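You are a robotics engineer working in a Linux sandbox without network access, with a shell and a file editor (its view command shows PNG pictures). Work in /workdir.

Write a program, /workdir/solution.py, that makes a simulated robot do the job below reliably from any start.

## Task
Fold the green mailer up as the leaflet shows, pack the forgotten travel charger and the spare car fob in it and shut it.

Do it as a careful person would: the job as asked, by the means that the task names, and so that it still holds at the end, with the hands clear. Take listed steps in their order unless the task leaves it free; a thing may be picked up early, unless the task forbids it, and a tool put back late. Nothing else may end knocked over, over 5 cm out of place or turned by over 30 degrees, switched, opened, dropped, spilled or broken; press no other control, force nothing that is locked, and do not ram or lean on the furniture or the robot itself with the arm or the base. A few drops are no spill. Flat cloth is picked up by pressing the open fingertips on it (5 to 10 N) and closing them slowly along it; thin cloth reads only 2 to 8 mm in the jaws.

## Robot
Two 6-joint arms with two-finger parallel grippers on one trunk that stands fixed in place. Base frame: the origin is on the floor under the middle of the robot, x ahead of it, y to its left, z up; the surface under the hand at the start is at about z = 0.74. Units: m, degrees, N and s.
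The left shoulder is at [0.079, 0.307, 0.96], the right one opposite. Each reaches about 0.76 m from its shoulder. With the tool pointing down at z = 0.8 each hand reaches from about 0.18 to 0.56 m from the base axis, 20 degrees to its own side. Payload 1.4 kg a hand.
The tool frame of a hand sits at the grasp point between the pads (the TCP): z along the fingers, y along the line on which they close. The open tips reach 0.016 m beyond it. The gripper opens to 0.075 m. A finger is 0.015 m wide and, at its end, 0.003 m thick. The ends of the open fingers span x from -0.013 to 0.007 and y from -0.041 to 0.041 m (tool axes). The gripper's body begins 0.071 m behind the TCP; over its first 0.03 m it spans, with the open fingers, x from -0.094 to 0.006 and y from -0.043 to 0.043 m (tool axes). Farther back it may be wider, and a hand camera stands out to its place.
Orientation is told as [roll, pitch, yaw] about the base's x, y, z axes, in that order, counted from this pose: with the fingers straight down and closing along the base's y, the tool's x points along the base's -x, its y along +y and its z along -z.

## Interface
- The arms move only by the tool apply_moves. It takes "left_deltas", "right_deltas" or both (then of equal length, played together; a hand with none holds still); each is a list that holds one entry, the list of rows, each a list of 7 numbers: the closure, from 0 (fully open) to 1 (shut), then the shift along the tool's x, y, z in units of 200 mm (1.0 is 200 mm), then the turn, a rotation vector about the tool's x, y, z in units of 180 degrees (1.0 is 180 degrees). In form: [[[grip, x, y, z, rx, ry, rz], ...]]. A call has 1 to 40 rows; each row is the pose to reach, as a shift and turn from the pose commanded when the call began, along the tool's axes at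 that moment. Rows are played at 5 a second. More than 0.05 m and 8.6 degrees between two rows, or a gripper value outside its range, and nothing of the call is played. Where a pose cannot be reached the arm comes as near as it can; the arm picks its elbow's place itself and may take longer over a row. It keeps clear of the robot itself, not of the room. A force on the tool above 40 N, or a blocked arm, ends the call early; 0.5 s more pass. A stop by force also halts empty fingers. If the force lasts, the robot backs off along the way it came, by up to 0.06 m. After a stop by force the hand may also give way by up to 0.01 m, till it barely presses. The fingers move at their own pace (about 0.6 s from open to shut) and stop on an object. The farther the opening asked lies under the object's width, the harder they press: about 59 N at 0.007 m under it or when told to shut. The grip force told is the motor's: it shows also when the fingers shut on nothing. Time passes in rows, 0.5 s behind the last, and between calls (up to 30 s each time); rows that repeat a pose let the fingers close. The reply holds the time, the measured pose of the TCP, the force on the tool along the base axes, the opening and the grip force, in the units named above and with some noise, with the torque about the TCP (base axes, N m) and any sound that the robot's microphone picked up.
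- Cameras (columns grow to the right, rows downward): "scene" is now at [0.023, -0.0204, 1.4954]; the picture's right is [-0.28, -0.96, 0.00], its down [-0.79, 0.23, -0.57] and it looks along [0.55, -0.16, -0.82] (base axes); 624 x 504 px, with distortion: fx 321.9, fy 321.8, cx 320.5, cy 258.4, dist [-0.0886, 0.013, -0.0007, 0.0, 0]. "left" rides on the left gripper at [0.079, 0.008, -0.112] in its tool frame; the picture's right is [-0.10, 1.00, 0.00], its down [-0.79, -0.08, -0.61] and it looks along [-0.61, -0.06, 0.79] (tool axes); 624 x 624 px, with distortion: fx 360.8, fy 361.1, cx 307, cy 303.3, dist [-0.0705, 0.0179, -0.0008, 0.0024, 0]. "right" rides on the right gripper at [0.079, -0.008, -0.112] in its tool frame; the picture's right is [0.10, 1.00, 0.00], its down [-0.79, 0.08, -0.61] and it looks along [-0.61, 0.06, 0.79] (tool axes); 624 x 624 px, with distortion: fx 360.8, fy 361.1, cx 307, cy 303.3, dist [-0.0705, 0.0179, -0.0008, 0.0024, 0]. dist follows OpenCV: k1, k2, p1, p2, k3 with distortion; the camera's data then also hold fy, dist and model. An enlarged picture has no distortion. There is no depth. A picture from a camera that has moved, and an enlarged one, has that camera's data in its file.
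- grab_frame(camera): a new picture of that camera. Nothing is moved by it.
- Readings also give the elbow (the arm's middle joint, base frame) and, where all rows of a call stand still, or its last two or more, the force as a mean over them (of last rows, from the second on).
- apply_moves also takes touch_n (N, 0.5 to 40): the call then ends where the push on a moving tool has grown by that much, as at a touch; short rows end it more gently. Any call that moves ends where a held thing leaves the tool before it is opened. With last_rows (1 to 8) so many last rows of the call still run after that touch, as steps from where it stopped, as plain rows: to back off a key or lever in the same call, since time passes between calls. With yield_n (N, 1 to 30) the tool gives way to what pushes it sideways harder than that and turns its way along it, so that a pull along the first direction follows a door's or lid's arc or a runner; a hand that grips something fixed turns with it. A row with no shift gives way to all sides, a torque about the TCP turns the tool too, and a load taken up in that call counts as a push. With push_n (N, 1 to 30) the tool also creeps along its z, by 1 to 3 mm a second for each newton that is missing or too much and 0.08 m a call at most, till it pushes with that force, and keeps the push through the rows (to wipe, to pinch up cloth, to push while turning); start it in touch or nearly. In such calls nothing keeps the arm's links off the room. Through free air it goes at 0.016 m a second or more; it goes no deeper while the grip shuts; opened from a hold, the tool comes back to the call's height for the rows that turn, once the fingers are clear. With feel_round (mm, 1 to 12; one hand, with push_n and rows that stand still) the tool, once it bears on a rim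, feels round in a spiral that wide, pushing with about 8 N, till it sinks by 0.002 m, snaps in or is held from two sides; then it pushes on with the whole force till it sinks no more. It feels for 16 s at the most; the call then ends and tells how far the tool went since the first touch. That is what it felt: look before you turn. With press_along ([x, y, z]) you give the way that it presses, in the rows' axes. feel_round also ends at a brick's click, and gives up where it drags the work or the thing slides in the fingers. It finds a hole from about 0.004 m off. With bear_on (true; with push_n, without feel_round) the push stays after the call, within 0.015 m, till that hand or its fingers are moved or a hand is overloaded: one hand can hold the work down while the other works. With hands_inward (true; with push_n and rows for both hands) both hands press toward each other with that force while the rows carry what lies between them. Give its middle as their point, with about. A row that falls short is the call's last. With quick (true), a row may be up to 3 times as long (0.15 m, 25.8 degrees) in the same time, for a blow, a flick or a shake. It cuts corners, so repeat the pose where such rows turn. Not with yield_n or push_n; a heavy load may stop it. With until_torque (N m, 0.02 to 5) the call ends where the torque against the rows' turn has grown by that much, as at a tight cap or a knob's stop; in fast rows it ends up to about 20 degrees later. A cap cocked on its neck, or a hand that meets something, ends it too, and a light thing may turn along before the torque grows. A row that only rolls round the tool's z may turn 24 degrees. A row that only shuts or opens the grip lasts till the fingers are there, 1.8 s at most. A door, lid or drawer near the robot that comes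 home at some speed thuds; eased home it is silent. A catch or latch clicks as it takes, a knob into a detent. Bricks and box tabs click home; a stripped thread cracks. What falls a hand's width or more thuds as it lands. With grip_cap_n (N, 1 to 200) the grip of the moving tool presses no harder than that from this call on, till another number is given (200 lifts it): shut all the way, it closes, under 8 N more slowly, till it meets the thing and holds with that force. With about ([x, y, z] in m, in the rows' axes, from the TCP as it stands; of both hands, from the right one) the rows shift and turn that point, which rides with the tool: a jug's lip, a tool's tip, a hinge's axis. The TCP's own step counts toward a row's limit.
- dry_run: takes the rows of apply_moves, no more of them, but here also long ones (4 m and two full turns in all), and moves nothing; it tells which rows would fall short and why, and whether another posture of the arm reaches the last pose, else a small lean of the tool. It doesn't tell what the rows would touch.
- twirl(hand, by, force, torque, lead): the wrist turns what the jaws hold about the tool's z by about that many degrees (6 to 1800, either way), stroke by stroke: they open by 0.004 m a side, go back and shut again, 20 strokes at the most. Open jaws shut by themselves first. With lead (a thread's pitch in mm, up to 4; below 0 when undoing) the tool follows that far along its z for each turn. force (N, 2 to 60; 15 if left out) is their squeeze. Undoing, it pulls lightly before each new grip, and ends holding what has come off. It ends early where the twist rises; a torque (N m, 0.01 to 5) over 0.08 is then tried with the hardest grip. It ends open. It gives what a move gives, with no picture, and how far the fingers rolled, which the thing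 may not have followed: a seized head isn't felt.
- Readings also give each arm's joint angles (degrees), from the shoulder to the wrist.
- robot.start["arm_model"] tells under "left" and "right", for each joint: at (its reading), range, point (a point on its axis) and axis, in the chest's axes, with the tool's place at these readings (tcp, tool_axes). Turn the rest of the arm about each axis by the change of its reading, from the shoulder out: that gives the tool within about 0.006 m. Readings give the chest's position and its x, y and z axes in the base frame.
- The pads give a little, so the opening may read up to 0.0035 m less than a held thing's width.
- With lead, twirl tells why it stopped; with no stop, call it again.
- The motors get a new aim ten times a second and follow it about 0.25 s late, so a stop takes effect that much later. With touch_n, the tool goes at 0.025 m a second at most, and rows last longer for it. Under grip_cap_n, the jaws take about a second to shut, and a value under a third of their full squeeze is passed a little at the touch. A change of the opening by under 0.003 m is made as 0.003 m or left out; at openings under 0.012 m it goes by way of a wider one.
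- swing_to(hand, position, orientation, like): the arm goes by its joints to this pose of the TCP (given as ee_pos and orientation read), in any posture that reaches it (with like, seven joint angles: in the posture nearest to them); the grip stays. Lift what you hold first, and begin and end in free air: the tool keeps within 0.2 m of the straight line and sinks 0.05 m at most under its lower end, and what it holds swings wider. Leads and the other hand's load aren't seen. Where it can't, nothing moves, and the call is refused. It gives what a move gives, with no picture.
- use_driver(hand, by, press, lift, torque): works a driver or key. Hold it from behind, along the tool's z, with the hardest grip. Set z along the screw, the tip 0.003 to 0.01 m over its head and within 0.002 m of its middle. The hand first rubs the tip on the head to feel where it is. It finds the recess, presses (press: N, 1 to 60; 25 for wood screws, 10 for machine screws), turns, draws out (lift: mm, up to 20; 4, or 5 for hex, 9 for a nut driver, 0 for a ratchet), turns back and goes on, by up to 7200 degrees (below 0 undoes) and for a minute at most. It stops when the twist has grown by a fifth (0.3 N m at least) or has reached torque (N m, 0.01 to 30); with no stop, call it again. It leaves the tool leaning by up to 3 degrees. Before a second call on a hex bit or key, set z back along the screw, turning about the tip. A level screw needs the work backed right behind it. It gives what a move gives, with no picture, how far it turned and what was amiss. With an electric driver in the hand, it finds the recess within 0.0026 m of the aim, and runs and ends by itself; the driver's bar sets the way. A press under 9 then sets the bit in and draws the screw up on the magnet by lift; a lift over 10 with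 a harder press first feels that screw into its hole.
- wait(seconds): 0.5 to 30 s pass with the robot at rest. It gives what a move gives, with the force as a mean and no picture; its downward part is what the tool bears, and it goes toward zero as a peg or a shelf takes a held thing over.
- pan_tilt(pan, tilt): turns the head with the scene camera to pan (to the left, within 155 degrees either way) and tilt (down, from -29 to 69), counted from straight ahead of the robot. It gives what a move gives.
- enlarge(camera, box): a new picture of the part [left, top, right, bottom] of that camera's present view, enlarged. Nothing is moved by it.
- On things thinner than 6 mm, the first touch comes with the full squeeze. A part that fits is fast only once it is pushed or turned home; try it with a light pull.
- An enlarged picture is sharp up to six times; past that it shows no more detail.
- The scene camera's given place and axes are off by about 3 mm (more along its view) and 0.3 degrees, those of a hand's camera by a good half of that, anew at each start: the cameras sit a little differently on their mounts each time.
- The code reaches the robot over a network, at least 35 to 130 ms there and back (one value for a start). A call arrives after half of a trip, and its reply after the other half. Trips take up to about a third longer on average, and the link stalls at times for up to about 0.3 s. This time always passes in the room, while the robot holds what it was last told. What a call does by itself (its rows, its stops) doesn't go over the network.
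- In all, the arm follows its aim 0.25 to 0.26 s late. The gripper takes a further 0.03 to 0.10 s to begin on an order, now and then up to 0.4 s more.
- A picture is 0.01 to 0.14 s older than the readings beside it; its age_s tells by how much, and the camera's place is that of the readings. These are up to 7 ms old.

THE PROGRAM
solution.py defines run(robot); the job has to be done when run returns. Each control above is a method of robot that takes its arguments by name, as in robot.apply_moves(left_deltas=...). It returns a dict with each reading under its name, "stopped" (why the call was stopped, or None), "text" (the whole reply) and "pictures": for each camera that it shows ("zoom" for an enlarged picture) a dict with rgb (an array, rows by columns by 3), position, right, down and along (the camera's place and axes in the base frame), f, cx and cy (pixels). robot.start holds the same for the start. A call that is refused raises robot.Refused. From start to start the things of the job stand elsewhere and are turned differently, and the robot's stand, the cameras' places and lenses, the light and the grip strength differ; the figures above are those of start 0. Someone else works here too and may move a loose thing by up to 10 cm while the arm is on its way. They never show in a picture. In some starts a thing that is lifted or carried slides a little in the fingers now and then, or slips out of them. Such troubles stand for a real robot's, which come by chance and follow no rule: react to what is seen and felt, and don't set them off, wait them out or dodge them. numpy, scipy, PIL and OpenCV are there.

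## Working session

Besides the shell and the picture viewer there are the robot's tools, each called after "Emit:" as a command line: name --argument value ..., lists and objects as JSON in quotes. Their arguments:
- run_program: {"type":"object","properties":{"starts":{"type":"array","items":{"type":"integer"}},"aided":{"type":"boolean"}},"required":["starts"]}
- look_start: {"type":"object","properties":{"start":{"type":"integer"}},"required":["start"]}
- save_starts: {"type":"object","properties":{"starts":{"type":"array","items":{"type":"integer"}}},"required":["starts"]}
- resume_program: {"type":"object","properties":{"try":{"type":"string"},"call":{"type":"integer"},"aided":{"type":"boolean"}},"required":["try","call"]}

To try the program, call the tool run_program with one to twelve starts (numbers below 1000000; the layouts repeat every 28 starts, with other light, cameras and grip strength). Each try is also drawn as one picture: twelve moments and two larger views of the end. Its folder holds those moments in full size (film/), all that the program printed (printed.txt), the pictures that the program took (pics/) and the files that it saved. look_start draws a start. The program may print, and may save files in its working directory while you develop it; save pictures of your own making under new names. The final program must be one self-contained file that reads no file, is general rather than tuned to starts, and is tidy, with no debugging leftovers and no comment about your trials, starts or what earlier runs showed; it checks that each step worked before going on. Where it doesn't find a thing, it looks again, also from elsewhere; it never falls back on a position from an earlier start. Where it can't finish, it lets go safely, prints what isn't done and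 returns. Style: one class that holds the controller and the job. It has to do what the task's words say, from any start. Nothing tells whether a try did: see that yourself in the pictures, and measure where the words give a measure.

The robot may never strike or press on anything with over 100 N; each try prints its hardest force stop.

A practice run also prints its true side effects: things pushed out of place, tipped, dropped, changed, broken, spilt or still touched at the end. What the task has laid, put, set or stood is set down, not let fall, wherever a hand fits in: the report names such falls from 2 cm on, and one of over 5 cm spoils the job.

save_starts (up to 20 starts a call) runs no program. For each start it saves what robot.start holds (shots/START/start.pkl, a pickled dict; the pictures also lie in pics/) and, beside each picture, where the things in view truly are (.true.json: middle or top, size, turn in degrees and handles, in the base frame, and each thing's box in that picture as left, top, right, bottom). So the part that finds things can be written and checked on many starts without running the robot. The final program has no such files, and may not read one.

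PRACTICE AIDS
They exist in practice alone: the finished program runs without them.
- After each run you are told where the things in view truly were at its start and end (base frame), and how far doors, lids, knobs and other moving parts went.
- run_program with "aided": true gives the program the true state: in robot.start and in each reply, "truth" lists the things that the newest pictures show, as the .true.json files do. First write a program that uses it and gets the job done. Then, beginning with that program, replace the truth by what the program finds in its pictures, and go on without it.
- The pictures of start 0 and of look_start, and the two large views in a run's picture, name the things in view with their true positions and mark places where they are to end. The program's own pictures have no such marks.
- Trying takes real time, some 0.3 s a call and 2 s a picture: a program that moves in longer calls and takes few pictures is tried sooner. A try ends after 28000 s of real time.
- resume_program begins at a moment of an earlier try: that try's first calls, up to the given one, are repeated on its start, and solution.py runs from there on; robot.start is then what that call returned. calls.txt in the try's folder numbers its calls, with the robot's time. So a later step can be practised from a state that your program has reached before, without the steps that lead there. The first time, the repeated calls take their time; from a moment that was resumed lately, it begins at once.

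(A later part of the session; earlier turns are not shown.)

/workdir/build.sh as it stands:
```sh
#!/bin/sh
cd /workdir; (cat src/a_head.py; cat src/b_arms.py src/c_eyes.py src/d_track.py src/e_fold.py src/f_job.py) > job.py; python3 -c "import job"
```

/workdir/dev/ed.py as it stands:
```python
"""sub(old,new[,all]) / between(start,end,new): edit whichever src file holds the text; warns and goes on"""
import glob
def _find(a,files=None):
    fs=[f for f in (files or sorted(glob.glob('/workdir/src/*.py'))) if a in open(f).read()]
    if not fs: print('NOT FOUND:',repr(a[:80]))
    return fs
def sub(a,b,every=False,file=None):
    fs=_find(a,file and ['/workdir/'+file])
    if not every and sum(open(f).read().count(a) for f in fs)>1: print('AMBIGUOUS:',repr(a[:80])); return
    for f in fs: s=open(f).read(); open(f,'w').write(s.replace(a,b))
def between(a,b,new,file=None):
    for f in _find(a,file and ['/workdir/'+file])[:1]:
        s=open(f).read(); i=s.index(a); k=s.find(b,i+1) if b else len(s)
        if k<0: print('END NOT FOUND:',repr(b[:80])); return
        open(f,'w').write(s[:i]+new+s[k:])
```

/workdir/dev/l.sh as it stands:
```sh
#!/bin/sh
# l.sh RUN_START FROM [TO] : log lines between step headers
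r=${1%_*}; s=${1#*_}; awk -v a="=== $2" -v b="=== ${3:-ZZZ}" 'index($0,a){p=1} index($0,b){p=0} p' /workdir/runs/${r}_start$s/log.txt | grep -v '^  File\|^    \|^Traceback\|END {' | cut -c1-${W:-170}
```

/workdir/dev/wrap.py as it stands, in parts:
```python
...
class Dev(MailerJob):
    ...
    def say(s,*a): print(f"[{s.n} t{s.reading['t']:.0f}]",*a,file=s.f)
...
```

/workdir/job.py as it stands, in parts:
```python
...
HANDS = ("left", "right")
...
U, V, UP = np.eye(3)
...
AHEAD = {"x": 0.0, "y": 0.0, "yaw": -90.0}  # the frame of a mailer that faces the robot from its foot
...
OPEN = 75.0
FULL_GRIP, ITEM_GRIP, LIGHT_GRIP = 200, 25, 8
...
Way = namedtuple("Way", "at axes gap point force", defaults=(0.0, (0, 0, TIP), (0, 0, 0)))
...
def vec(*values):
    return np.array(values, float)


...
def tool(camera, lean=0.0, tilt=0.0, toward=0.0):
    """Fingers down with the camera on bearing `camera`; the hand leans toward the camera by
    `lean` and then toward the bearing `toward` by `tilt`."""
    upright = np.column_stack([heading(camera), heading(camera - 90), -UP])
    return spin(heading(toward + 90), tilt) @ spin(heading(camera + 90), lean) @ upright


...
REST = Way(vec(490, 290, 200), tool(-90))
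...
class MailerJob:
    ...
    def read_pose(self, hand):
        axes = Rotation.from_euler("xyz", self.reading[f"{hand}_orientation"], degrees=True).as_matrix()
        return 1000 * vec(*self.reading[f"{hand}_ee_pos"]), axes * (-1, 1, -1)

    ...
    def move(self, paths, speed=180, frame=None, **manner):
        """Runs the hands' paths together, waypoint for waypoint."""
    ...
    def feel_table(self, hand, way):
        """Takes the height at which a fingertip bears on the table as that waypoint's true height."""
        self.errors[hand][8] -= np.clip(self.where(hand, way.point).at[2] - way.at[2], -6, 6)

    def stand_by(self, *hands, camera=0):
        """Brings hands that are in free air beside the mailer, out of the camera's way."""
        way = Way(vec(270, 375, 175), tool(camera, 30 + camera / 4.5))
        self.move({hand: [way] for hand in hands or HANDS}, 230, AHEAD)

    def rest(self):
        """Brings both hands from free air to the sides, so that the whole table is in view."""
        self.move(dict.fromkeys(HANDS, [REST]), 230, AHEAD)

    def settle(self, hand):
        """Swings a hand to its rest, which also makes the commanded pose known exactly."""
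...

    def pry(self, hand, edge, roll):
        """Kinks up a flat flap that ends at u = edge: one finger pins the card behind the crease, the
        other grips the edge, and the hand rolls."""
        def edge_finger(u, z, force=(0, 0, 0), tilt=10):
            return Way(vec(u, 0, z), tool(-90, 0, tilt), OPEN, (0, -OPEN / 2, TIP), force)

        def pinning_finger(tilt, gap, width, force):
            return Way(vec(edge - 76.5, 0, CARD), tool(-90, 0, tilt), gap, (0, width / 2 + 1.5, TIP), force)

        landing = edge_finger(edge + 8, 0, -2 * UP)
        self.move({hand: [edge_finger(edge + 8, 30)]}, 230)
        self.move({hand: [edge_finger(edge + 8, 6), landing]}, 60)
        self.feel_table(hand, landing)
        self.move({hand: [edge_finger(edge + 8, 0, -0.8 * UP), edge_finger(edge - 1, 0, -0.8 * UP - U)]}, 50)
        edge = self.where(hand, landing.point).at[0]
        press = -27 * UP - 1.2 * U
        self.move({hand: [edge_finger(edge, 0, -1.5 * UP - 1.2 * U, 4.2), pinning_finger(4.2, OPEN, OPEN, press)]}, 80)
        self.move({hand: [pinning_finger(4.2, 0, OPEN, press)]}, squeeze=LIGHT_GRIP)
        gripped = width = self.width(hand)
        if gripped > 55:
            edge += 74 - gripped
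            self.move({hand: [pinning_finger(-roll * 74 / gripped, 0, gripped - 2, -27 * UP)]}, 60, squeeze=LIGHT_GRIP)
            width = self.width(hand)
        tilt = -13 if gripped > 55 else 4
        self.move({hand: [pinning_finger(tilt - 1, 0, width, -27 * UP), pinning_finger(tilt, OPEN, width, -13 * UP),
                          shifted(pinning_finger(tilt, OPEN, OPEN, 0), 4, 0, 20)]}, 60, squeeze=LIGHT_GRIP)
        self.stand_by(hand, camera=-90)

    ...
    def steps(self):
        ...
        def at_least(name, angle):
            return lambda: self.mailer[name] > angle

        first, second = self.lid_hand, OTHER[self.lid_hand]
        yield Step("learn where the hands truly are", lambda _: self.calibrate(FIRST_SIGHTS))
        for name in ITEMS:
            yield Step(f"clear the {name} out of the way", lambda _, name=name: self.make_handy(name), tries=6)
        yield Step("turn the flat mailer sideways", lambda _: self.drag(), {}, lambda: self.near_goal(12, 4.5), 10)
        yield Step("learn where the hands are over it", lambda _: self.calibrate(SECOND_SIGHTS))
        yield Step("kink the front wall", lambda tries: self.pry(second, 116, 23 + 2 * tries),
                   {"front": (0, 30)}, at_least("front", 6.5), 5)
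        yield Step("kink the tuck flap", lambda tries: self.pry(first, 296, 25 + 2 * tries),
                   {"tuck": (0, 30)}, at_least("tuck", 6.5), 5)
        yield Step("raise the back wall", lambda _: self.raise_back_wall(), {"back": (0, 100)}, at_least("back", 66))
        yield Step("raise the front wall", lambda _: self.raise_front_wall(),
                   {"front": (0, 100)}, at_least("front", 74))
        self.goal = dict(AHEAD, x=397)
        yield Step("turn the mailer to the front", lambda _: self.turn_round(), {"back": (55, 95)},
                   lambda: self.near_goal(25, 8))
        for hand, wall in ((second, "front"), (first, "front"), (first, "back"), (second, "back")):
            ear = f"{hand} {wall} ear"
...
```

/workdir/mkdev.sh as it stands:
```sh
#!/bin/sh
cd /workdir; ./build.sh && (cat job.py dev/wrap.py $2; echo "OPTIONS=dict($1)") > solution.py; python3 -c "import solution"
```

```bash
cd /workdir; PYTHONPATH=dev python3 - <<'X'
from ed import *
sub('''    def stand_by(self, *hands, camera=0):
        """Brings hands that are in free air beside the mailer, out of the camera's way."""
        way = Way(vec(270, 375, 175), tool(camera, 30 + camera / 4.5))
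        self.move({hand: [way] for hand in hands or HANDS}, 230, AHEAD)

    def rest(self):
        """Brings both hands from free air to the sides, so that the whole table is in view."""
        self.move(dict.fromkeys(HANDS, [REST]), 230, AHEAD)
''','''    def go_aside(self, hands, way):
        """Brings hands through free air to a waypoint. If one ends far from it, its commanded pose is not the
        one on record, and is set anew."""
        self.move(dict.fromkeys(hands, [way]), 230, AHEAD)
        for hand in hands:
            if np.linalg.norm(self.read_pose(hand)[0] - self.command[hand][0]) > 14:
                self.settle(hand)
                self.move({hand: [way]}, 230, AHEAD)

    def stand_by(self, *hands, camera=0):
        """Brings hands beside the mailer, out of the camera's way."""
        self.go_aside(hands or HANDS, Way(vec(270, 375, 175), tool(camera, 30 + camera / 4.5)))

    def rest(self):
        """Brings both hands to the sides, so that the whole table is in view."""
        self.go_aside(HANDS, REST)
''')
sub('''    def pry(self, hand, edge, roll):
        """Kinks up a flat flap that ends at u = edge: one finger pins the card behind the crease, the
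        other grips the edge, and the hand rolls."""
''','''    def pry(self, hand, end, roll, notch=0):
        """Kinks up a flat flap that ends at u = end, where a notch may be cut into it: one finger pins the card
        behind the crease, the other grips the edge, and the hand rolls."""
''')
sub('''        landing = edge_finger(edge + 8, 0, -2 * UP)
        self.move({hand: [edge_finger(edge + 8, 30)]}, 230)
        self.move({hand: [edge_finger(edge + 8, 6), landing]}, 60)
        self.feel_table(hand, landing)
        self.move({hand: [edge_finger(edge + 8, 0, -0.8 * UP), edge_finger(edge - 1, 0, -0.8 * UP - U)]}, 50)
''','''        landing = edge_finger(end + 8, 0, -2 * UP)
        self.move({hand: [edge_finger(end + 8, 30)]}, 230)
        self.move({hand: [edge_finger(end + 8, 6), landing]}, 60)
        self.feel_table(hand, landing)
        self.move({hand: [edge_finger(end + 8, 0, -0.8 * UP), edge_finger(end - notch - 1, 0, -0.8 * UP - U)]}, 50)
''')
sub('''        if gripped > 55:
            edge += 74 - gripped''','''        if gripped > 61:
            edge += 74 - gripped''')
sub('''tilt = -13 if gripped > 55 else 4''','''tilt = -13 if gripped > 61 else 4''')
sub('''self.pry(second, 116, 23 + 2 * tries)''','''self.pry(second, 123, 23 + 2 * tries, 7)''')
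X
./build.sh; awk 'length>120' job.py; python3 dev/fake.py 1,17,13; python3 tmp/p1.py | awk '$3=="T"' | awk '{for(i=1;i<=NF;i++) if($i=="w"){printf "%s ",$(i+1); break}}'; echo
```

```text
  1 raise the front wall [7/13] arms tip/fin 18@12
  1 raise the front wall [8/7] arms tip/fin 23@0
The mailer is folded, packed and shut.
1 t509 edge 332.0 802.0 (8, 'raise the back wall', 6) ['take cl cam90 lean30 at(629,214,74)', 'take fr cam180 lean30 at(567,-364,-41)']
  17 clear the charger out of the way [2/15] l:leaflet -16@12
  17 clear the charger out of the way [3/4] l:leaflet -20@2
  17 clear the charger out of the way [4/4] l:leaflet -26@3
  17 clear the charger out of the way [5/1] l:leaflet -3@0
  17 clear the charger out of the way [6/9] l:leaflet -3@0
  17 raise the front wall [7/13] arms tip/fin 18@12
  17 raise the front wall [8/7] arms tip/fin 23@0
The mailer is folded, packed and shut.
17 t543 edge 332.0 802.0 (8, 'clear the fob out of the way', 2) ['take cl cam90 lean45 at(638,25,28)', 'parked [616. 252.]', 'take fr cam165 lean30 at(550,-478,73)', 'parked [ 532. -468.]', 'take cl cam180 lean30 at(616,252,-186)', 'take fr cam0 lean30 at(532,-468,-200)']
  13 raise the front wall [7/13] arms fin/tip 20@12
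  13 raise the front wall [8/7] arms fin/tip 24@0
The mailer is folded, packed and shut.
13 t513 edge 196.0 666.0 (8, 'raise the back wall', 6) ['take fr cam180 lean30 at(528,-344,-66)', 'parked [ 568. -336.]', 'take cl cam-90 lean30 at(268,414,-12)', 'take fr cam0 lean30 at(568,-336,-183)']
72.4 71.8 73.5 71.5 73.3 71.1 73.7 69.4 70.8 73.1 71.5 71.0 72.7 73.2 73.2 69.5 71.8 72.1 72.1 70.4 71.0 70.6 72.8 71.7 73.1 71.4 70.9 72.2 70.8 70.9 73.3 72.8 72.8 72.6 72.6 69.9 73.6 73.4 71.8 73.4 72.4 69.6 72.8 72.8 72.5 72.2 69.9 73.6 73.4 72.9 73.4 72.0 71.8 71.6 71.8 72.4 70.7 73.1 70.8 72.5 
```

```bash
cd /workdir; cat > dev/x_desync.py <<'X'

class Dev(Dev):
    def stand_by(s,*h,**k):
        if getattr(s,'what_now','').startswith('kink the tuck') and not getattr(s,'injected',0):
            s.injected=1; t,a,g=s.command[h[0]]; s.command[h[0]]=(t-vec(0,10,50),a,g); s.say('INJECT desync')
        super().stand_by(*h,**k)
    def settle(s,h): s.say('SETTLE',h); super().settle(h)
    def attempt(s,step): s.what_now=step.what; super().attempt(step)
X
./mkdev.sh "until='raise the front'" dev/x_desync.py
```

```text
(no output)
```

Emit:
run_program --starts '[6052,6048,4032,216]' --aided true

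```text
start 6052: the program ran to its end; ended at 211 s after 212 calls; force stops 0; side effects: none; picture: runs/091_start6052/film.png
truly, at the start (base frame, m): green mailer middle [0.38, -0.023, 0.741], turned -94.0 degrees; forgotten travel charger middle [0.517, 0.191, 0.75], turned -83.0 degrees; green mailer inside top [0.384, -0.023, 0.743], turned -94.0 degrees; spare car fob middle [0.415, -0.405, 0.748], turned -149.0 degrees; green mailer right wall top middle [0.37, -0.19, 0.741], turned to 0.0 degrees (shut 90.0, open 0.0); green mailer right outer wall middle [0.372, -0.153, 0.741], turned to -0.0 degrees (shut 90.0, open 0.0); green mailer right inner wall middle [0.367, -0.226, 0.741], turned to 0.0 degrees (shut 90.0, open 0.0); green mailer right front ear middle [0.283, -0.136, 0.741], turned to -0.0 degrees (shut 90.0, open 0.0); green mailer right back ear middle [0.462, -0.147, 0.741], turned to 0.0 degrees (shut 90.0, open 0.0); green mailer front wall middle [0.29, -0.017, 0.741], turned to 0.0 degrees (shut 90.0, open 0.0); green mailer back wall middle [0.471, -0.029, 0.741], turned to -0.0 degrees (shut 90.0, open 0.0); green mailer right lid wing middle [0.553, -0.144, 0.741], turned to 0.0 degrees (shut 90.0, open 0.0); green mailer lid middle [0.56, -0.035, 0.741], turned to -0.0 degrees (shut 90.0, open 0.0); green mailer left front ear middle [0.298, 0.101, 0.741], turned to -0.0 degrees (shut 90.0, open 0.0); green mailer left inner wall middle [0.393, 0.18, 0.741], turned to 0.0 degrees (shut 90.0, open 0.0); green mailer left outer wall middle [0.388, 0.107, 0.741], turned to -0.0 degrees (shut 90.0, open 0.0)
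truly, at the end (base frame, m): green mailer middle [0.385, 0.028, 0.741], turned -178.0 degrees; forgotten travel charger middle [0.571, 0.274, 0.75], turned -5.0 degrees; green mailer inside top [0.386, 0.024, 0.743], turned -178.0 degrees; spare car fob middle [0.409, -0.475, 0.748], turned 153.0 degrees; green mailer tuck flap middle [0.388, -0.063, 0.947], turned to 8.6 degrees (shut 90.0, open 0.0); green mailer lid middle [0.388, -0.052, 0.862], turned to 0.4 degrees (shut 90.0, open 0.0); green mailer front wall middle [0.383, 0.118, 0.748], turned to 10.8 degrees (shut 90.0, open 0.0); green mailer right lid wing middle [0.278, -0.055, 0.863], turned to 0.2 degrees (shut 90.0, open 0.0); green mailer right front ear middle [0.264, 0.114, 0.748], turned to 0.2 degrees (shut 90.0, open 0.0); green mailer left lid wing middle [0.498, -0.048, 0.862], turned to 0.4 degrees (shut 90.0, open 0.0); green mailer left front ear middle [0.501, 0.121, 0.748], turned to 0.3 degrees (shut 90.0, open 0.0); green mailer back wall middle [0.387, -0.035, 0.775], turned to 79.2 degrees (shut 90.0, open 0.0); green mailer right back ear middle [0.269, -0.039, 0.773], turned to -1.0 degrees (shut 90.0, open 0.0); green mailer left back ear middle [0.506, -0.032, 0.773], turned to -1.0 degrees (shut 90.0, open 0.0); green mailer right outer wall middle [0.255, 0.024, 0.742], turned to 0.0 degrees (shut 90.0, open 0.0); green mailer left outer wall middle [0.515, 0.032, 0.742], turned to 0.0 degrees (shut 90.0, open 0.0)
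truly, parts that move: green mailer right wall top turns from 90 (shut) to 0 (open) degrees: 0 at the start, 0 to 0 on the way, -0 at the end; green mailer right outer wall turns from 90 (shut) to 0 (open) degrees: -0 at the start, -0 to 0.2 on the way, 0 at the end; green mailer right inner wall turns from 90 (shut) to 0 (open) degrees: 0 at the start, 0 to 0 on the way, -0 at the end; green mailer right front ear turns from 90 (shut) to 0 (open) degrees: -0 at the start, -0 to 0.2 on the way, 0.2 at the end; green mailer right back ear turns from 90 (shut) to 0 (open) degrees: 0 at the start, -7.2 to 0.3 on the way, -1 at the end; green mailer front wall turns from 90 (shut) to 0 (open) degrees: 0 at the start, 0 to 31.3 on the way, 10.8 at the end; green mailer back wall turns from 90 (shut) to 0 (open) degrees: -0 at the start, -0.1 to 138.5 on the way, 79.2 at the end; green mailer right lid wing turns from 90 (shut) to 0 (open) degrees: 0 at the start, 0 to 0.2 on the way, 0.2 at the end

start 6048: the program ran to its end; ended at 209 s after 203 calls; force stops 2, the hardest at 40 N; side effects: none; picture: runs/091_start6048/film.png
truly, at the start (base frame, m): green mailer middle [0.416, -0.114, 0.741], turned -106.0 degrees; forgotten travel charger middle [0.556, 0.12, 0.75], turned 128.0 degrees; green mailer inside top [0.419, -0.115, 0.743], turned -106.0 degrees; spare car fob middle [0.625, -0.394, 0.748], turned 17.0 degrees; green mailer right inner wall middle [0.36, -0.309, 0.741], turned to 0.0 degrees (shut 90.0, open 0.0); green mailer right wall top middle [0.37, -0.274, 0.741], turned to 0.0 degrees (shut 90.0, open 0.0); green mailer right outer wall middle [0.38, -0.239, 0.741], turned to -0.0 degrees (shut 90.0, open 0.0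); green mailer right front ear middle [0.297, -0.203, 0.741], turned to -0.0 degrees (shut 90.0, open 0.0); green mailer left inner wall middle [0.471, 0.081, 0.741], turned to 0.0 degrees (shut 90.0, open 0.0); green mailer left front ear middle [0.362, 0.025, 0.741], turned to -0.0 degrees (shut 90.0, open 0.0); green mailer right back ear middle [0.469, -0.253, 0.741], turned to 0.0 degrees (shut 90.0, open 0.0); green mailer left wall top middle [0.461, 0.047, 0.741], turned to 0.0 degrees (shut 90.0, open 0.0)
truly, at the end (base frame, m): green mailer middle [0.4, 0.029, 0.741], turned 179.0 degrees; forgotten travel charger middle [0.564, 0.275, 0.75], turned 176.0 degrees; green mailer inside top [0.4, 0.025, 0.743], turned 179.0 degrees; spare car fob middle [0.625, -0.394, 0.748], turned 17.0 degrees; green mailer tuck flap middle [0.399, -0.06, 0.947], turned to 12.2 degrees (shut 90.0, open 0.0); green mailer lid middle [0.399, -0.051, 0.862], turned to 0.3 degrees (shut 90.0, open 0.0); green mailer front wall middle [0.401, 0.119, 0.747], turned to 9.8 degrees (shut 90.0, open 0.0); green mailer right lid wing middle [0.289, -0.05, 0.863], turned to 0.4 degrees (shut 90.0, open 0.0); green mailer right front ear middle [0.283, 0.119, 0.747], turned to 0.2 degrees (shut 90.0, open 0.0); green mailer left lid wing middle [0.509, -0.052, 0.863], turned to 0.5 degrees (shut 90.0, open 0.0); green mailer back wall middle [0.399, -0.035, 0.775], turned to 79.5 degrees (shut 90.0, open 0.0); green mailer left front ear middle [0.52, 0.116, 0.747], turned to 0.3 degrees (shut 90.0, open 0.0); green mailer right back ear middle [0.281, -0.034, 0.773], turned to -1.0 degrees (shut 90.0, open 0.0); green mailer left back ear middle [0.518, -0.037, 0.773], turned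 to -1.0 degrees (shut 90.0, open 0.0); green mailer right outer wall middle [0.27, 0.03, 0.741], turned to -0.0 degrees (shut 90.0, open 0.0); green mailer right wall top middle [0.233, 0.031, 0.741], turned to -0.1 degrees (shut 90.0, open 0.0)
truly, parts that move: green mailer right inner wall turns from 90 (shut) to 0 (open) degrees: 0 at the start, 0 to 0 on the way, -0 at the end; green mailer right wall top turns from 90 (shut) to 0 (open) degrees: 0 at the start, -0.1 to 0 on the way, -0.1 at the end; green mailer right outer wall turns from 90 (shut) to 0 (open) degrees: -0 at the start, -0.1 to 0.2 on the way, -0 at the end; green mailer right front ear turns from 90 (shut) to 0 (open) degrees: -0 at the start, -0 to 0.2 on the way, 0.2 at the end; green mailer left inner wall turns from 90 (shut) to 0 (open) degrees: 0 at the start, 0 to 0 on the way, 0 at the end; green mailer left front ear turns from 90 (shut) to 0 (open) degrees: -0 at the start, -0 to 0.3 on the way, 0.3 at the end; green mailer right back ear turns from 90 (shut) to 0 (open) degrees: 0 at the start, -8 to 0.2 on the way, -1 at the end; green mailer left wall top turns from 90 (shut) to 0 (open) degrees: 0 at the start, 0 to 0 on the way, 0 at the end
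kink the front wall: a move was cut short: stopped in row 5 (left hand): the force on the tool passed its limit at 40 N (the readings are from after the stop); the commanded pose is now the measured one
kink the front wall: a move was cut short: stopped in row 6 (left hand): the force on the tool passed its limit at 40 N (the readings are from after the stop); the commanded pose is now the measured one

start 4032: the program ran to its end; ended at 239 s after 213 calls; force stops 0; side effects: none; picture: runs/091_start4032/film.png
truly, at the start (base frame, m): green mailer middle [0.416, -0.114, 0.741], turned -106.0 degrees; forgotten travel charger middle [0.556, 0.12, 0.75], turned 128.0 degrees; green mailer inside top [0.419, -0.115, 0.743], turned -106.0 degrees; spare car fob middle [0.625, -0.394, 0.748], turned 17.0 degrees; green mailer right inner wall middle [0.36, -0.309, 0.741], turned to 0.0 degrees (shut 90.0, open 0.0); green mailer right wall top middle [0.37, -0.274, 0.741], turned to 0.0 degrees (shut 90.0, open 0.0); green mailer left inner wall middle [0.471, 0.081, 0.741], turned to 0.0 degrees (shut 90.0, open 0.0); green mailer right outer wall middle [0.38, -0.239, 0.741], turned to -0.0 degrees (shut 90.0, open 0.0); green mailer left front ear middle [0.362, 0.025, 0.741], turned to -0.0 degrees (shut 90.0, open 0.0); green mailer right front ear middle [0.297, -0.203, 0.741], turned to -0.0 degrees (shut 90.0, open 0.0); green mailer right back ear middle [0.469, -0.253, 0.741], turned to 0.0 degrees (shut 90.0, open 0.0); green mailer left wall top middle [0.461, 0.047, 0.741], turned to 0.0 degrees (shut 90.0, open 0.0)
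truly, at the end (base frame, m): green mailer middle [0.399, 0.038, 0.741], turned 177.0 degrees; forgotten travel charger middle [0.566, 0.273, 0.75], turned 176.0 degrees; green mailer inside top [0.399, 0.034, 0.743], turned 177.0 degrees; spare car fob middle [0.625, -0.394, 0.748], turned 17.0 degrees; green mailer tuck flap middle [0.394, -0.049, 0.947], turned to 13.1 degrees (shut 90.0, open 0.0); green mailer front wall middle [0.404, 0.127, 0.751], turned to 17.5 degrees (shut 90.0, open 0.0); green mailer lid middle [0.395, -0.041, 0.863], turned to 0.4 degrees (shut 90.0, open 0.0); green mailer right front ear middle [0.286, 0.132, 0.751], turned to 0.1 degrees (shut 90.0, open 0.0); green mailer right lid wing middle [0.285, -0.035, 0.863], turned to 0.6 degrees (shut 90.0, open 0.0); green mailer left lid wing middle [0.505, -0.047, 0.863], turned to 0.4 degrees (shut 90.0, open 0.0); green mailer left front ear middle [0.522, 0.119, 0.751], turned to 0.2 degrees (shut 90.0, open 0.0); green mailer back wall middle [0.396, -0.026, 0.775], turned to 79.7 degrees (shut 90.0, open 0.0); green mailer right outer wall middle [0.269, 0.045, 0.742], turned to 0.0 degrees (shut 90.0, open 0.0); green mailer right back ear middle [0.277, -0.02, 0.773], turned to -0.9 degrees (shut 90.0, open 0.0); green mailer left back ear middle [0.514, -0.032, 0.773], turned to -0.9 degrees (shut 90.0, open 0.0); green mailer right wall top middle [0.232, 0.047, 0.742], turned to -0.0 degrees (shut 90.0, open 0.0)
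truly, parts that move: green mailer right inner wall turns from 90 (shut) to 0 (open) degrees: 0 at the start, 0 to 0 on the way, -0 at the end; green mailer right wall top turns from 90 (shut) to 0 (open) degrees: 0 at the start, 0 to 0 on the way, -0 at the end; green mailer left inner wall turns from 90 (shut) to 0 (open) degrees: 0 at the start, 0 to 0 on the way, -0 at the end; green mailer right outer wall turns from 90 (shut) to 0 (open) degrees: -0 at the start, -0.1 to 0.2 on the way, 0 at the end; green mailer left front ear turns from 90 (shut) to 0 (open) degrees: -0 at the start, -0 to 0.2 on the way, 0.2 at the end; green mailer right front ear turns from 90 (shut) to 0 (open) degrees: -0 at the start, -0 to 0.1 on the way, 0.1 at the end; green mailer right back ear turns from 90 (shut) to 0 (open) degrees: 0 at the start, -7.9 to 0.1 on the way, -0.9 at the end; green mailer left wall top turns from 90 (shut) to 0 (open) degrees: 0 at the start, 0 to 0 on the way, -0 at the end

start 216: the program ran to its end; ended at 195 s after 179 calls; force stops 0; side effects: none; picture: runs/091_start216/film.png
truly, at the start (base frame, m): green mailer middle [0.491, -0.108, 0.741], turned -115.0 degrees; forgotten travel charger middle [0.435, 0.179, 0.75], turned -70.0 degrees; green mailer inside top [0.494, -0.11, 0.743], turned -115.0 degrees; spare car fob middle [0.652, -0.384, 0.748], turned -28.0 degrees; green mailer right inner wall middle [0.406, -0.293, 0.741], turned to 0.0 degrees (shut 90.0, open 0.0); green mailer right wall top middle [0.421, -0.26, 0.741], turned to 0.0 degrees (shut 90.0, open 0.0)
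truly, at the end (base frame, m): green mailer middle [0.42, 0.049, 0.741], turned 179.0 degrees; forgotten travel charger middle [0.596, 0.273, 0.75], turned -5.0 degrees; green mailer inside top [0.42, 0.045, 0.743], turned 179.0 degrees; spare car fob middle [0.652, -0.384, 0.748], turned -28.0 degrees; green mailer front wall middle [0.421, 0.139, 0.747], turned to 9.5 degrees (shut 90.0, open 0.0); green mailer right front ear middle [0.303, 0.139, 0.747], turned to 0.1 degrees (shut 90.0, open 0.0); green mailer tuck flap middle [0.419, -0.038, 0.947], turned to 16.6 degrees (shut 90.0, open 0.0); green mailer lid middle [0.419, -0.031, 0.862], turned to 0.3 degrees (shut 90.0, open 0.0); green mailer right lid wing middle [0.309, -0.03, 0.863], turned to 0.1 degrees (shut 90.0, open 0.0); green mailer left front ear middle [0.54, 0.136, 0.747], turned to 0.4 degrees (shut 90.0, open 0.0); green mailer left lid wing middle [0.529, -0.033, 0.863], turned to 0.5 degrees (shut 90.0, open 0.0); green mailer right outer wall middle [0.29, 0.05, 0.741], turned to -0.7 degrees (shut 90.0, open 0.0); green mailer back wall middle [0.419, -0.015, 0.775], turned to 79.3 degrees (shut 90.0, open 0.0); green mailer right back ear middle [0.301, -0.014, 0.773], turned to -1.0 degrees (shut 90.0, open 0.0); green mailer right wall top middle [0.253, 0.051, 0.741], turned to -0.0 degrees (shut 90.0, open 0.0); green mailer right inner wall middle [0.217, 0.051, 0.74], turned to -0.0 degrees (shut 90.0, open 0.0)
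truly, parts that move: green mailer right inner wall turns from 90 (shut) to 0 (open) degrees: 0 at the start, 0 to 0 on the way, -0 at the end; green mailer right wall top turns from 90 (shut) to 0 (open) degrees: 0 at the start, 0 to 0 on the way, -0 at the end; green mailer right outer wall turns from 90 (shut) to 0 (open) degrees: -0 at the start, -0.7 to -0 on the way, -0.7 at the end; green mailer right front ear turns from 90 (shut) to 0 (open) degrees: -0 at the start, -0 to 0.1 on the way, 0.1 at the end; green mailer right back ear turns from 90 (shut) to 0 (open) degrees: 0 at the start, -6.9 to 0.2 on the way, -1 at the end; green mailer right lid wing turns from 90 (shut) to 0 (open) degrees: 0 at the start, 0 to 0.2 on the way, 0.1 at the end; green mailer left front ear turns from 90 (shut) to 0 (open) degrees: -0 at the start, -0 to 0.4 on the way, 0.4 at the end; green mailer front wall turns from 90 (shut) to 0 (open) degrees: 0 at the start, 0 to 29.6 on the way, 9.5 at the end
```

```bash
cd /workdir; cp tmp/fallback_083.py solution.py; for s in 6052 6048; do W=190 dev/l.sh 091_$s "kink the front" "raise the back"; echo; done; grep -h "cal left" runs/091_start6048/log.txt | tail -1; python3 tmp/p1.py | grep "^091 \(4032\|216\)"
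```

```text
[132 t114] === kink the front wall (wall 261)
[134 t116]  l[131,0,30] e[1,2,1] F[0,0,2] | 
[136 t118]  l[131,0,0] e[1,0,-2] F[0,0,0] | 
[136 t118]   table dz 1.5
[138 t119]  l[115,0,0] e[-2,2,0] F[0,0,0] |  y32
[140 t121]  l[36,0,3] e[1,-2,-8] F[1,-5,24] |  y28
[142 t127]  l[36,0,3] e[2,-2,-8] F[0,-4,26] w72.8 | 
[144 t128]  l[37,0,3] e[-10,2,-10] F[-2,-2,20] w52.8 | 
[146 t131]  l[41,0,23] e[0,0,-2] F[0,0,-1] | 
[148 t133]  l[270,375,175] e[0,3,1] F[2,0,0] | 
[149 t133] LOOK(0.6s) x388(+3.7) y28(-1.2) yaw-178(-0.5) F-4(-5) LBE-3(-4)
[151 t135]  l[131,0,30] e[1,2,1] F[-3,0,1] | 
[153 t137]  l[131,0,0] e[0,0,-1] F[-3,2,2] | 
[153 t137]   table dz 1.0
[155 t138]  l[115,0,0] e[-4,2,1] F[-2,1,1] |  x386 y22
[157 t140]  l[35,0,3] e[2,-1,-7] F[0,-4,25] | 
[159 t146]  l[35,0,3] e[2,-1,-7] F[-1,-3,24] w72.8 | 
[161 t148]  l[36,0,3] e[-4,1,-7] F[-2,2,23] w67.6 |  F31
[163 t150]  l[40,0,23] e[1,-1,-3] F[1,0,-1] |  F11
[165 t152]  l[270,375,175] e[0,0,0] F[1,-1,-1] | 
[166 t152] LOOK(0.6s) x389(+3.1) y20(-2.2) yaw-178(-0.2) F14(+3) LFE-4(-4) LBE-3(-3)
[166 t152] === kink the tuck flap (wall 328)
[168 t155]  r[304,0,30] e[-1,-2,2] F[-1,0,1] | 
[170 t156]  r[304,0,0] e[-1,-1,-2] F[-1,0,1] | 
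[170 t156]   table dz 1.8
[172 t157]  r[295,0,0] e[-3,0,-1] F[-1,0,0] |  y25
[174 t159]  r[216,0,3] e[1,-2,-5] F[0,4,28] |  y29
[176 t165]  r[216,0,3] e[1,-3,-6] F[1,3,26] w73.1 | 
[178 t167]  r[217,0,3] e[-8,-2,-8] F[-1,1,25] w55.1 |  T6
[180 t169]  r[221,0,23] e[1,-1,-2] F[3,1,-2] |  y27
[180 t169] INJECT desync
[182 t171]  r[270,375,175] e[-11,0,48] F[4,0,1] | 
[182 t171] SETTLE right
[185 t174]  r[270,375,175] e[-1,-1,-1] F[0,-1,-1] | 
[186 t174] LOOK(0.6s) x390(+4.1) y25(-2.2) yaw-178(-0.3) F4(-7) B-3(-3) T7(+1) LBE-4(-4)

[99 t86] === kink the front wall (wall 207)
[101 t89]  l[131,0,30] e[1,0,1] F[0,0,-1] | 
[103 t90]  l[131,0,0] e[1,0,2] F[-1,1,3] | 
[103 t90]   table dz -1.5
[105 t92]  l[115,0,0] e[-2,1,1] F[-3,1,0] |  y30
[107 t94]  l[36,0,3] e[2,-2,-6] F[0,-3,26] |  y28
[109 t100]  l[36,0,3] e[3,-2,-6] F[1,-3,27] w72.8 | 
[111 t101]   !! stopped in row 5 (left hand): the force on the tool passed its limit at 40 N (the readings are from after the stop); the commanded pose is now the measured one
[111 t101]  l[38,0,3] e[-5,-4,0] F[1,0,1] w61.6 | 
[111 t101] WITHDRAW
RuntimeError: a move was cut short: stopped in row 5 (left hand): the force on the tool passed its limit at 40 N (the readings are from after the stop); the commanded pose is now the measure
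[118 t108]   !! left hand would fall short: row 4, 5, 6 (row 4: joint 4 at its end (1 is at the shoulder); short by 0.006 m and 0.0 degrees; no clear posture reaches the last pose from here;
[121 t112] SETTLE left
[126 t115] SETTLE right
[128 t116] LOOK(0.6s) x398(-0.3) y28(-3.5) yaw-180(+0.3) 
[130 t120]  l[131,0,30] e[1,1,1] F[-2,2,1] |  y31
[132 t121]  l[131,0,0] e[1,1,0] F[-1,0,5] | 
[132 t121]   table dz 0.1
[134 t123]  l[115,0,0] e[-2,1,1] F[0,1,1] |  y25 yaw179
[136 t125]  l[36,0,3] e[3,-2,-6] F[1,-3,27] |  x401
[138 t130]  l[36,0,3] e[3,-3,-6] F[0,-2,26] w73.1 | 
[140 t133]   !! stopped in row 6 (left hand): the force on the tool passed its limit at 40 N (the readings are from after the stop); the commanded pose is now the measured one
[140 t133]  l[37,0,3] e[5,-4,0] F[-2,3,3] w64.7 |  y23 F10
[140 t133] WITHDRAW
RuntimeError: a move was cut short: stopped in row 6 (left hand): the force on the tool passed its limit at 40 N (the readings are from after the stop); the commanded pose is now the measure
[147 t140]   !! left hand would fall short: row 2, 3, 4, 5, 6 (row 2: joint 4 at its end (1 is at the shoulder); short by 0.019 m and 0.0 degrees; no clear posture reaches the last pose from
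[150 t143] SETTLE left
[155 t147] SETTLE right
[157 t148] LOOK(0.7s) x400(-0.7) y21(-3.4) yaw-181(+0.4) F10(-0)
[157 t148] === kink the tuck flap (wall 311)
[159 t150]  r[304,0,30] e[1,0,1] F[-3,0,0] | 
[161 t152]  r[304,0,0] e[2,0,0] F[-1,0,3] | 
[161 t152]   table dz -0.4
[163 t153]  r[295,0,0] e[0,0,0] F[0,-2,0] |  y25
[165 t155]  r[219,0,3] e[2,-2,-3] F[0,2,28] |  y27
[167 t160]  r[219,0,3] e[5,-2,-3] F[0,1,28] w68.0 | 
[169 t163]  r[225,0,3] e[-1,-1,-3] F[0,0,27] w63.3 |  T31
[171 t166]  r[229,0,23] e[1,-1,-2] F[0,0,-1] |  T12
[171 t166] INJECT desync
[173 t167]  r[270,375,175] e[-10,-1,48] F[-2,0,-2] | 
[173 t167] SETTLE right
[176 t170]  r[270,375,175] e[0,-1,-1] F[3,1,0] | 
[177 t170] LOOK(0.6s) x400(-0.9) y24(-2.7) yaw-181(+0.2) F9(-1) T11(-1)

[98 t86] cal left [-1.1  0.5  0.9  2.3 -1.7 -0.6 11.8 -1.1  4.9  1.2 -0.5 -1.2 -0.   0.1  0. ] misfit [0.3 0.5 0.7 0.8 0.2 0.8 0.5 0.7]
091 216  F l 1 dz  0.0 edge [0,-1,1] pin [3,-2,-5] [-1,-2,27] grip [3,-3,-6] w 72.9 roll w 68.0 ['30', '10']  sx8
091 216  T r 1 dz  -1.3 edge [-1,1,0] pin [4,-2,-4] [0,2,29] grip [4,-3,-4] w 73.3 roll w 48.8 ['5']  sx-7
091 216  T r 2 dz  0.0 edge [-3,-1,0] pin [3,-2,-3] [0,1,29] grip [5,-3,-4] w 71.3 roll w 66.7 ['40', '16']  sx-7
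091 4032 F l 1 dz  3.2 edge [3,-2,0] pin [3,-3,-6] [0,-2,25] grip [4,-4,-6] w 70.3 roll w 66.5 ['30', '11']  sx17
091 4032 F l 2 dz  0.2 edge [-1,0,0] pin [4,-3,-6] [0,-4,26] grip [4,-3,-6] w 73.1 roll w 69.3 ['41', '16']  sx17
091 4032 F l 3 dz  0.2 edge [-1,2,1] pin [4,-1,-6] [-1,-3,27] grip [4,-1,-6] w 73.1 roll w 62.6 ['46', '20']  sx17
091 4032 T r 1 dz  1.4 edge [-2,0,1] pin [3,-1,-5] [0,7,28] grip [9,-3,-6] w 62.6 roll w 28.0 []  sx4
091 4032 T r 2 dz  2.0 edge [-2,-1,0] pin [2,-2,-4] [-1,4,28] grip [4,-2,-4] w 69.6 roll w 65.5 ['34', '13']  sx4
```

```bash
cd /workdir; python3 tmp/p1.py | awk '$3=="T"' | sed 's/edge //; s/grip \[[^]]*\] //; s/sx.*//' | cut -c1-120; for d in runs/0{65,66,69,70,81,83}_start*; do python3 - "$d" <<'X'
import sys
L=[l.split() for l in open(sys.argv[1]+'/calls.txt')]
t=[float(l[1]) for l in L]; n=sum(1 for i in range(1,min(len(L),330)) if L[i][3]=='apply_moves' and 5.3<t[i]-t[i-1]<5.9 and t[i]<260 and 1.5<t[i-2]-t[i-3]<2.3)
print(n,end=' ')
X
done
```

```text
056 155  T l 1 dz  1.9 [-2,-1,0] pin [2,-2,-5] [-2,-2,26] w 72.4 roll w 69.0 ['31', '11']  
056 156  T l 1 dz  -1.0 [-1,-2,0] pin [3,-3,-4] [-2,-2,28] w 71.8 roll w 68.3 ['32', '12']  
056 158  T l 1 dz  -0.6 [-1,-1,0] pin [3,-2,-4] [0,-3,27] w 73.5 roll w 69.5 ['32', '11']  
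056 159  T l 1 dz  -6.0 [-2,0,1] pin [3,-1,-3] [0,-1,28] w 71.5 roll w 67.7 ['32', '12']  
056 161  T r 1 dz  2.2 [-1,-2,0] pin [3,-3,-3] [0,2,27] w 73.3 roll w 64.0 ['5']  
056 161  T r 2 dz  0.6 [1,0,0] pin [3,-1,-3] [0,2,29] w 71.1 roll w 66.7 ['41', '17']  
056 162  T r 1 dz  -2.5 [0,1,1] pin [3,-1,-4] [1,3,27] w 73.7 roll w 69.6 ['32', '12']  
056 163  T r 1 dz  -3.1 [-2,0,1] pin [2,-1,-4] [0,2,28] w 69.4 roll w 67.2 ['33', '12']  
056 165  T r 1 dz  -0.4 [0,2,1] pin [3,-1,-3] [0,2,29] w 70.8 roll w 66.9 ['32', '12']  
056 166  T r 1 dz  -2.1 [-3,1,1] pin [3,0,-4] [0,4,27] w 73.1 roll w 69.5 ['32', '11']  
056 167  T l 1 dz  -0.4 [-2,0,0] pin [5,-2,-4] [0,-2,29] w 71.5 roll w 41.9 ['6']  
056 167  T l 2 dz  -0.2 [-2,0,0] pin [3,-1,-4] [1,-2,27] w 71.0 roll w 64.2 ['41', '17']  
057 168  T r 1 dz  1.7 [-3,-1,0] pin [1,-1,-5] [0,3,27] w 72.7 roll w 69.0 ['32', '12']  
057 171  T r 1 dz  1.4 [-2,0,1] pin [4,-2,-5] [1,2,27] w 73.2 roll w 48.4 []  
057 171  T r 2 dz  -0.2 [-1,1,0] pin [3,0,-4] [0,2,26] w 73.2 roll w 54.2 ['7']  
057 173  T r 1 dz  -1.7 [-2,0,0] pin [3,0,-5] [0,2,27] w 69.5 roll w 65.4 ['32', '12']  
057 177  T r 1 dz  1.1 [-2,0,0] pin [4,0,-4] [-1,2,27] w 71.8 roll w 67.9 ['33', '12']  
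057 181  T l 1 dz  0.8 [-1,-1,0] pin [3,-2,-4] [-1,-2,27] w 72.1 roll w 69.6 ['33', '12']  
057 183  T l 1 dz  -2.7 [-2,0,1] pin [3,-1,-4] [-1,-2,27] w 72.1 roll w 69.0 ['32', '12']  
057 185  T r 1 dz  -0.4 [0,0,1] pin [4,-1,-3] [0,2,29] w 70.4 roll w 66.3 ['33', '12']  
057 187  T l 1 dz  -0.1 [-1,-1,0] pin [4,-1,-3] [0,-4,30] w 71.0 roll w 67.0 ['33', '12']  
057 194  T r 1 dz  0.2 [-2,0,1] pin [3,0,-5] [-1,4,27] w 70.6 roll w 67.1 ['31', '12']  
057 195  T l 1 dz  -0.4 [-2,0,0] pin [2,-2,-4] [1,-2,28] w 72.8 roll w 51.1 ['4']  
057 195  T l 2 dz  0.0 [-2,0,1] pin [4,-2,-4] [-1,-2,28] w 71.7 roll w 45.1 []  
057 195  T l 3 dz  0.3 [-1,-1,1] pin [2,-2,-4] [-1,-3,28] w 73.1 roll w 66.5 ['42', '17']  
060 197  T r 1 dz  -0.1 [0,-1,0] pin [3,-1,-4] [0,1,29] w 71.4 roll w 67.3 ['32', '11']  
060 198  T l 1 dz  2.0 [0,-1,0] pin [3,-1,-5] [0,-1,28] w 70.9 roll w 67.1 ['32', '12']  
060 200  T r 1 dz  -1.8 [-3,0,1] pin [4,-1,-3] [0,0,28] w 72.2 roll w 68.0 ['33', '12']  
060 202  T l 1 dz  -3.9 [0,0,0] pin [4,-3,-3] [0,-2,30] w 70.8 roll w 67.0 ['32', '12']  
060 203  T l 1 dz  2.1 [-2,0,0] pin [2,-2,-6] [-1,-4,26] w 70.9 roll w 67.5 ['32', '12']  
060 204  T r 1 dz  1.1 [-2,0,0] pin [4,-1,-6] [-1,2,27] w 73.3 roll w 71.0 ['31', '11']  
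060 206  T l 1 dz  -5.2 [1,1,1] pin [3,0,-4] [0,-4,26] w 72.8 roll w 69.1 ['31', '12']  
060 208  T r 1 dz  0.6 [-1,-1,0] pin [2,0,-5] [0,5,27] w 72.8 roll w 69.2 ['31', '11']  
060 210  T r 1 dz  2.3 [-4,-1,0] pin [2,-2,-6] [0,5,26] w 72.6 roll w 68.6 ['32', '11']  
060 216  T r 1 dz  -1.1 [3,1,0] pin [3,0,-3] [0,2,30] w 72.6 roll w 68.6 ['32', '11']  
060 220  T l 1 dz  0.8 [-3,0,0] pin [3,-1,-4] [-1,-2,29] w 69.9 roll w 66.5 ['33', '12']  
064 197  T r 1 dz  0.1 [-2,0,1] pin [2,-1,-4] [0,2,29] w 73.6 roll w 51.6 ['2']  
064 197  T r 2 dz  0.0 [-1,-1,0] pin [4,-2,-4] [0,1,29] w 73.4 roll w 52.1 ['4']  
064 197  T r 3 dz  -0.0 [-1,-1,0] pin [4,-3,-4] [-1,1,29] w 71.8 roll w 46.9 []  
064 197  T r 4 dz  0.0 [1,2,1] pin [4,0,-4] [0,0,28] w 73.4 roll w 66.1 ['39', '16']  
064 198  T l 1 dz  1.9 [2,0,0] pin [2,-2,-5] [0,-5,29] w 72.4 roll w 68.8 ['32', '11']  
064 200  T r 1 dz  -1.6 [-1,0,0] pin [2,0,-2] [0,3,28] w 69.6 roll w 65.9 ['32', '12']  
064 203  T l 1 dz  1.7 [-3,-1,0] pin [1,-1,-6] [0,-4,25] w 72.8 roll w 69.6 ['31', '12']  
064 206  T l 1 dz  -5.0 [-2,2,1] pin [4,0,-5] [0,-3,27] w 72.8 roll w 68.8 ['32', '12']  
064 207  T l 1 dz  0.9 [-3,0,-1] pin [3,-1,-5] [0,-6,26] w 72.5 roll w 67.7 ['31', '11']  
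064 210  T r 1 dz  1.4 [-4,0,1] pin [4,0,-6] [0,4,28] w 72.2 roll w 49.0 []  
064 210  T r 2 dz  1.9 [-3,0,0] pin [2,-1,-5] [-1,3,26] w 69.9 roll w 65.8 ['34', '13']  
064 216  T r 1 dz  -1.1 [1,0,0] pin [3,-3,-3] [1,2,29] w 73.6 roll w 69.6 ['32', '12']  
064 321  T l 1 dz  0.3 [-3,0,1] pin [4,-2,-4] [0,-1,28] w 73.4 roll w 48.5 ['6']  
064 324  T l 1 dz  -2.1 [-1,-1,1] pin [2,-4,-4] [0,-6,28] w 72.9 roll w 44.1 ['8']  
064 326  T l 1 dz  0.3 [-2,-1,0] pin [2,-1,-4] [-1,-3,27] w 73.4 roll w 71.0 ['32', '11']  
064 333  T r 1 dz  -1.5 [0,0,1] pin [5,-3,-4] [0,2,28] w 72.0 roll w 68.4 ['33', '13']  
068 2017 T r 1 dz  -0.6 [-3,-1,0] pin [4,-3,-4] [0,2,27] w 71.8 roll w 68.0 ['33', '12']  
068 2033 T r 1 dz  -1.5 [-1,0,1] pin [3,-1,-3] [-1,0,29] w 71.6 roll w 54.1 ['9']  
068 2045 T r 1 dz  0.2 [0,0,0] pin [4,-2,-4] [1,4,28] w 71.8 roll w 67.9 ['33', '12']  
071 4032 T r 1 dz  1.6 [-3,3,0] pin [1,-1,-5] [1,5,25] w 72.4 roll w 68.3 ['30', '11']  
071 4045 T l 1 dz  -1.5 [2,0,1] pin [2,-1,-3] [1,-3,28] w 70.7 roll w 66.8 ['31', '12']  
071 4048 T l 1 dz  -0.7 [1,0,0] pin [3,-2,-3] [-1,-4,27] w 73.1 roll w 69.2 ['31', '12']  
084 6048 T r 1 dz  -0.7 [-2,0,1] pin [2,-2,-4] [0,2,28] w 70.8 roll w 67.5 ['32', '11']  
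086 6052 T r 1 dz  1.7 [-2,0,-1] pin [1,-2,-5] [1,4,28] w 72.5 roll w 68.6 ['32', '11']  
091 216  T r 1 dz  -1.3 [-1,1,0] pin [4,-2,-4] [0,2,29] w 73.3 roll w 48.8 ['5']  
091 216  T r 2 dz  0.0 [-3,-1,0] pin [3,-2,-3] [0,1,29] w 71.3 roll w 66.7 ['40', '16']  
091 4032 T r 1 dz  1.4 [-2,0,1] pin [3,-1,-5] [0,7,28] w 62.6 roll w 28.0 []  
091 4032 T r 2 dz  2.0 [-2,-1,0] pin [2,-2,-4] [-1,4,28] w 69.6 roll w 65.5 ['34', '13']  
091 6048 T r 1 dz  -0.4 [0,0,0] pin [2,-2,-3] [0,2,28] w 68.0 roll w 63.3 ['31', '12']  
091 6052 T r 1 dz  1.8 [-3,0,-1] pin [1,-2,-5] [0,4,28] w 73.1 roll w 55.1 ['6']  
3 0 2 2 2 2 2 2 2 2 2 2 0 2 2 2 2 2 2 2 1 2 2 3 2 2 1 2 2 4 2 2 2 2 3 3 5 2 2 4 2 2 2 2 2 3 2 2 2 2 2 2 2 2 2 3 2 2 2 0 3 2 4 3 2 2 2 3 2 2 2 2 
```

```bash
cd /workdir; PYTHONPATH=dev python3 - <<'X'
from ed import *
sub('''        press = -27 * UP - 1.2 * U
        self.move({hand: [edge_finger(edge, 0, -1.5 * UP - 1.2 * U, 4.2), pinning_finger(4.2, OPEN, OPEN, press)]}, 80)
''','''        press = -27 * UP - 0.5 * U
        self.move({hand: [edge_finger(edge, 0, -1.5 * UP - 0.5 * U, 4.2), pinning_finger(4.2, OPEN, OPEN, press)]}, 80)
''')
sub('''-27 * UP)]}, 60, squeeze=LIGHT_GRIP)
            width''','''-27 * UP)]}, 30, squeeze=LIGHT_GRIP)
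            width''')
sub('''self.pry(second, 123, 23 + 2 * tries, 7),
                   {"front": (0, 30)}, at_least("front", 6.5), 5)''','''self.pry(second, 123, 23 + 2 * min(tries, 2), 7),
                   {"front": (0, 30)}, at_least("front", 6.5), 7)''')
sub('''self.pry(first, 296, 25 + 2 * tries),
                   {"tuck": (0, 30)}, at_least("tuck", 6.5), 5)''','''self.pry(first, 296, 25 + 2 * min(tries, 2)),
                   {"tuck": (0, 30)}, at_least("tuck", 6.5), 7)''')
X
./mkdev.sh "until='raise the back'"; awk 'length>120' job.py
```

```text
(no output)
```

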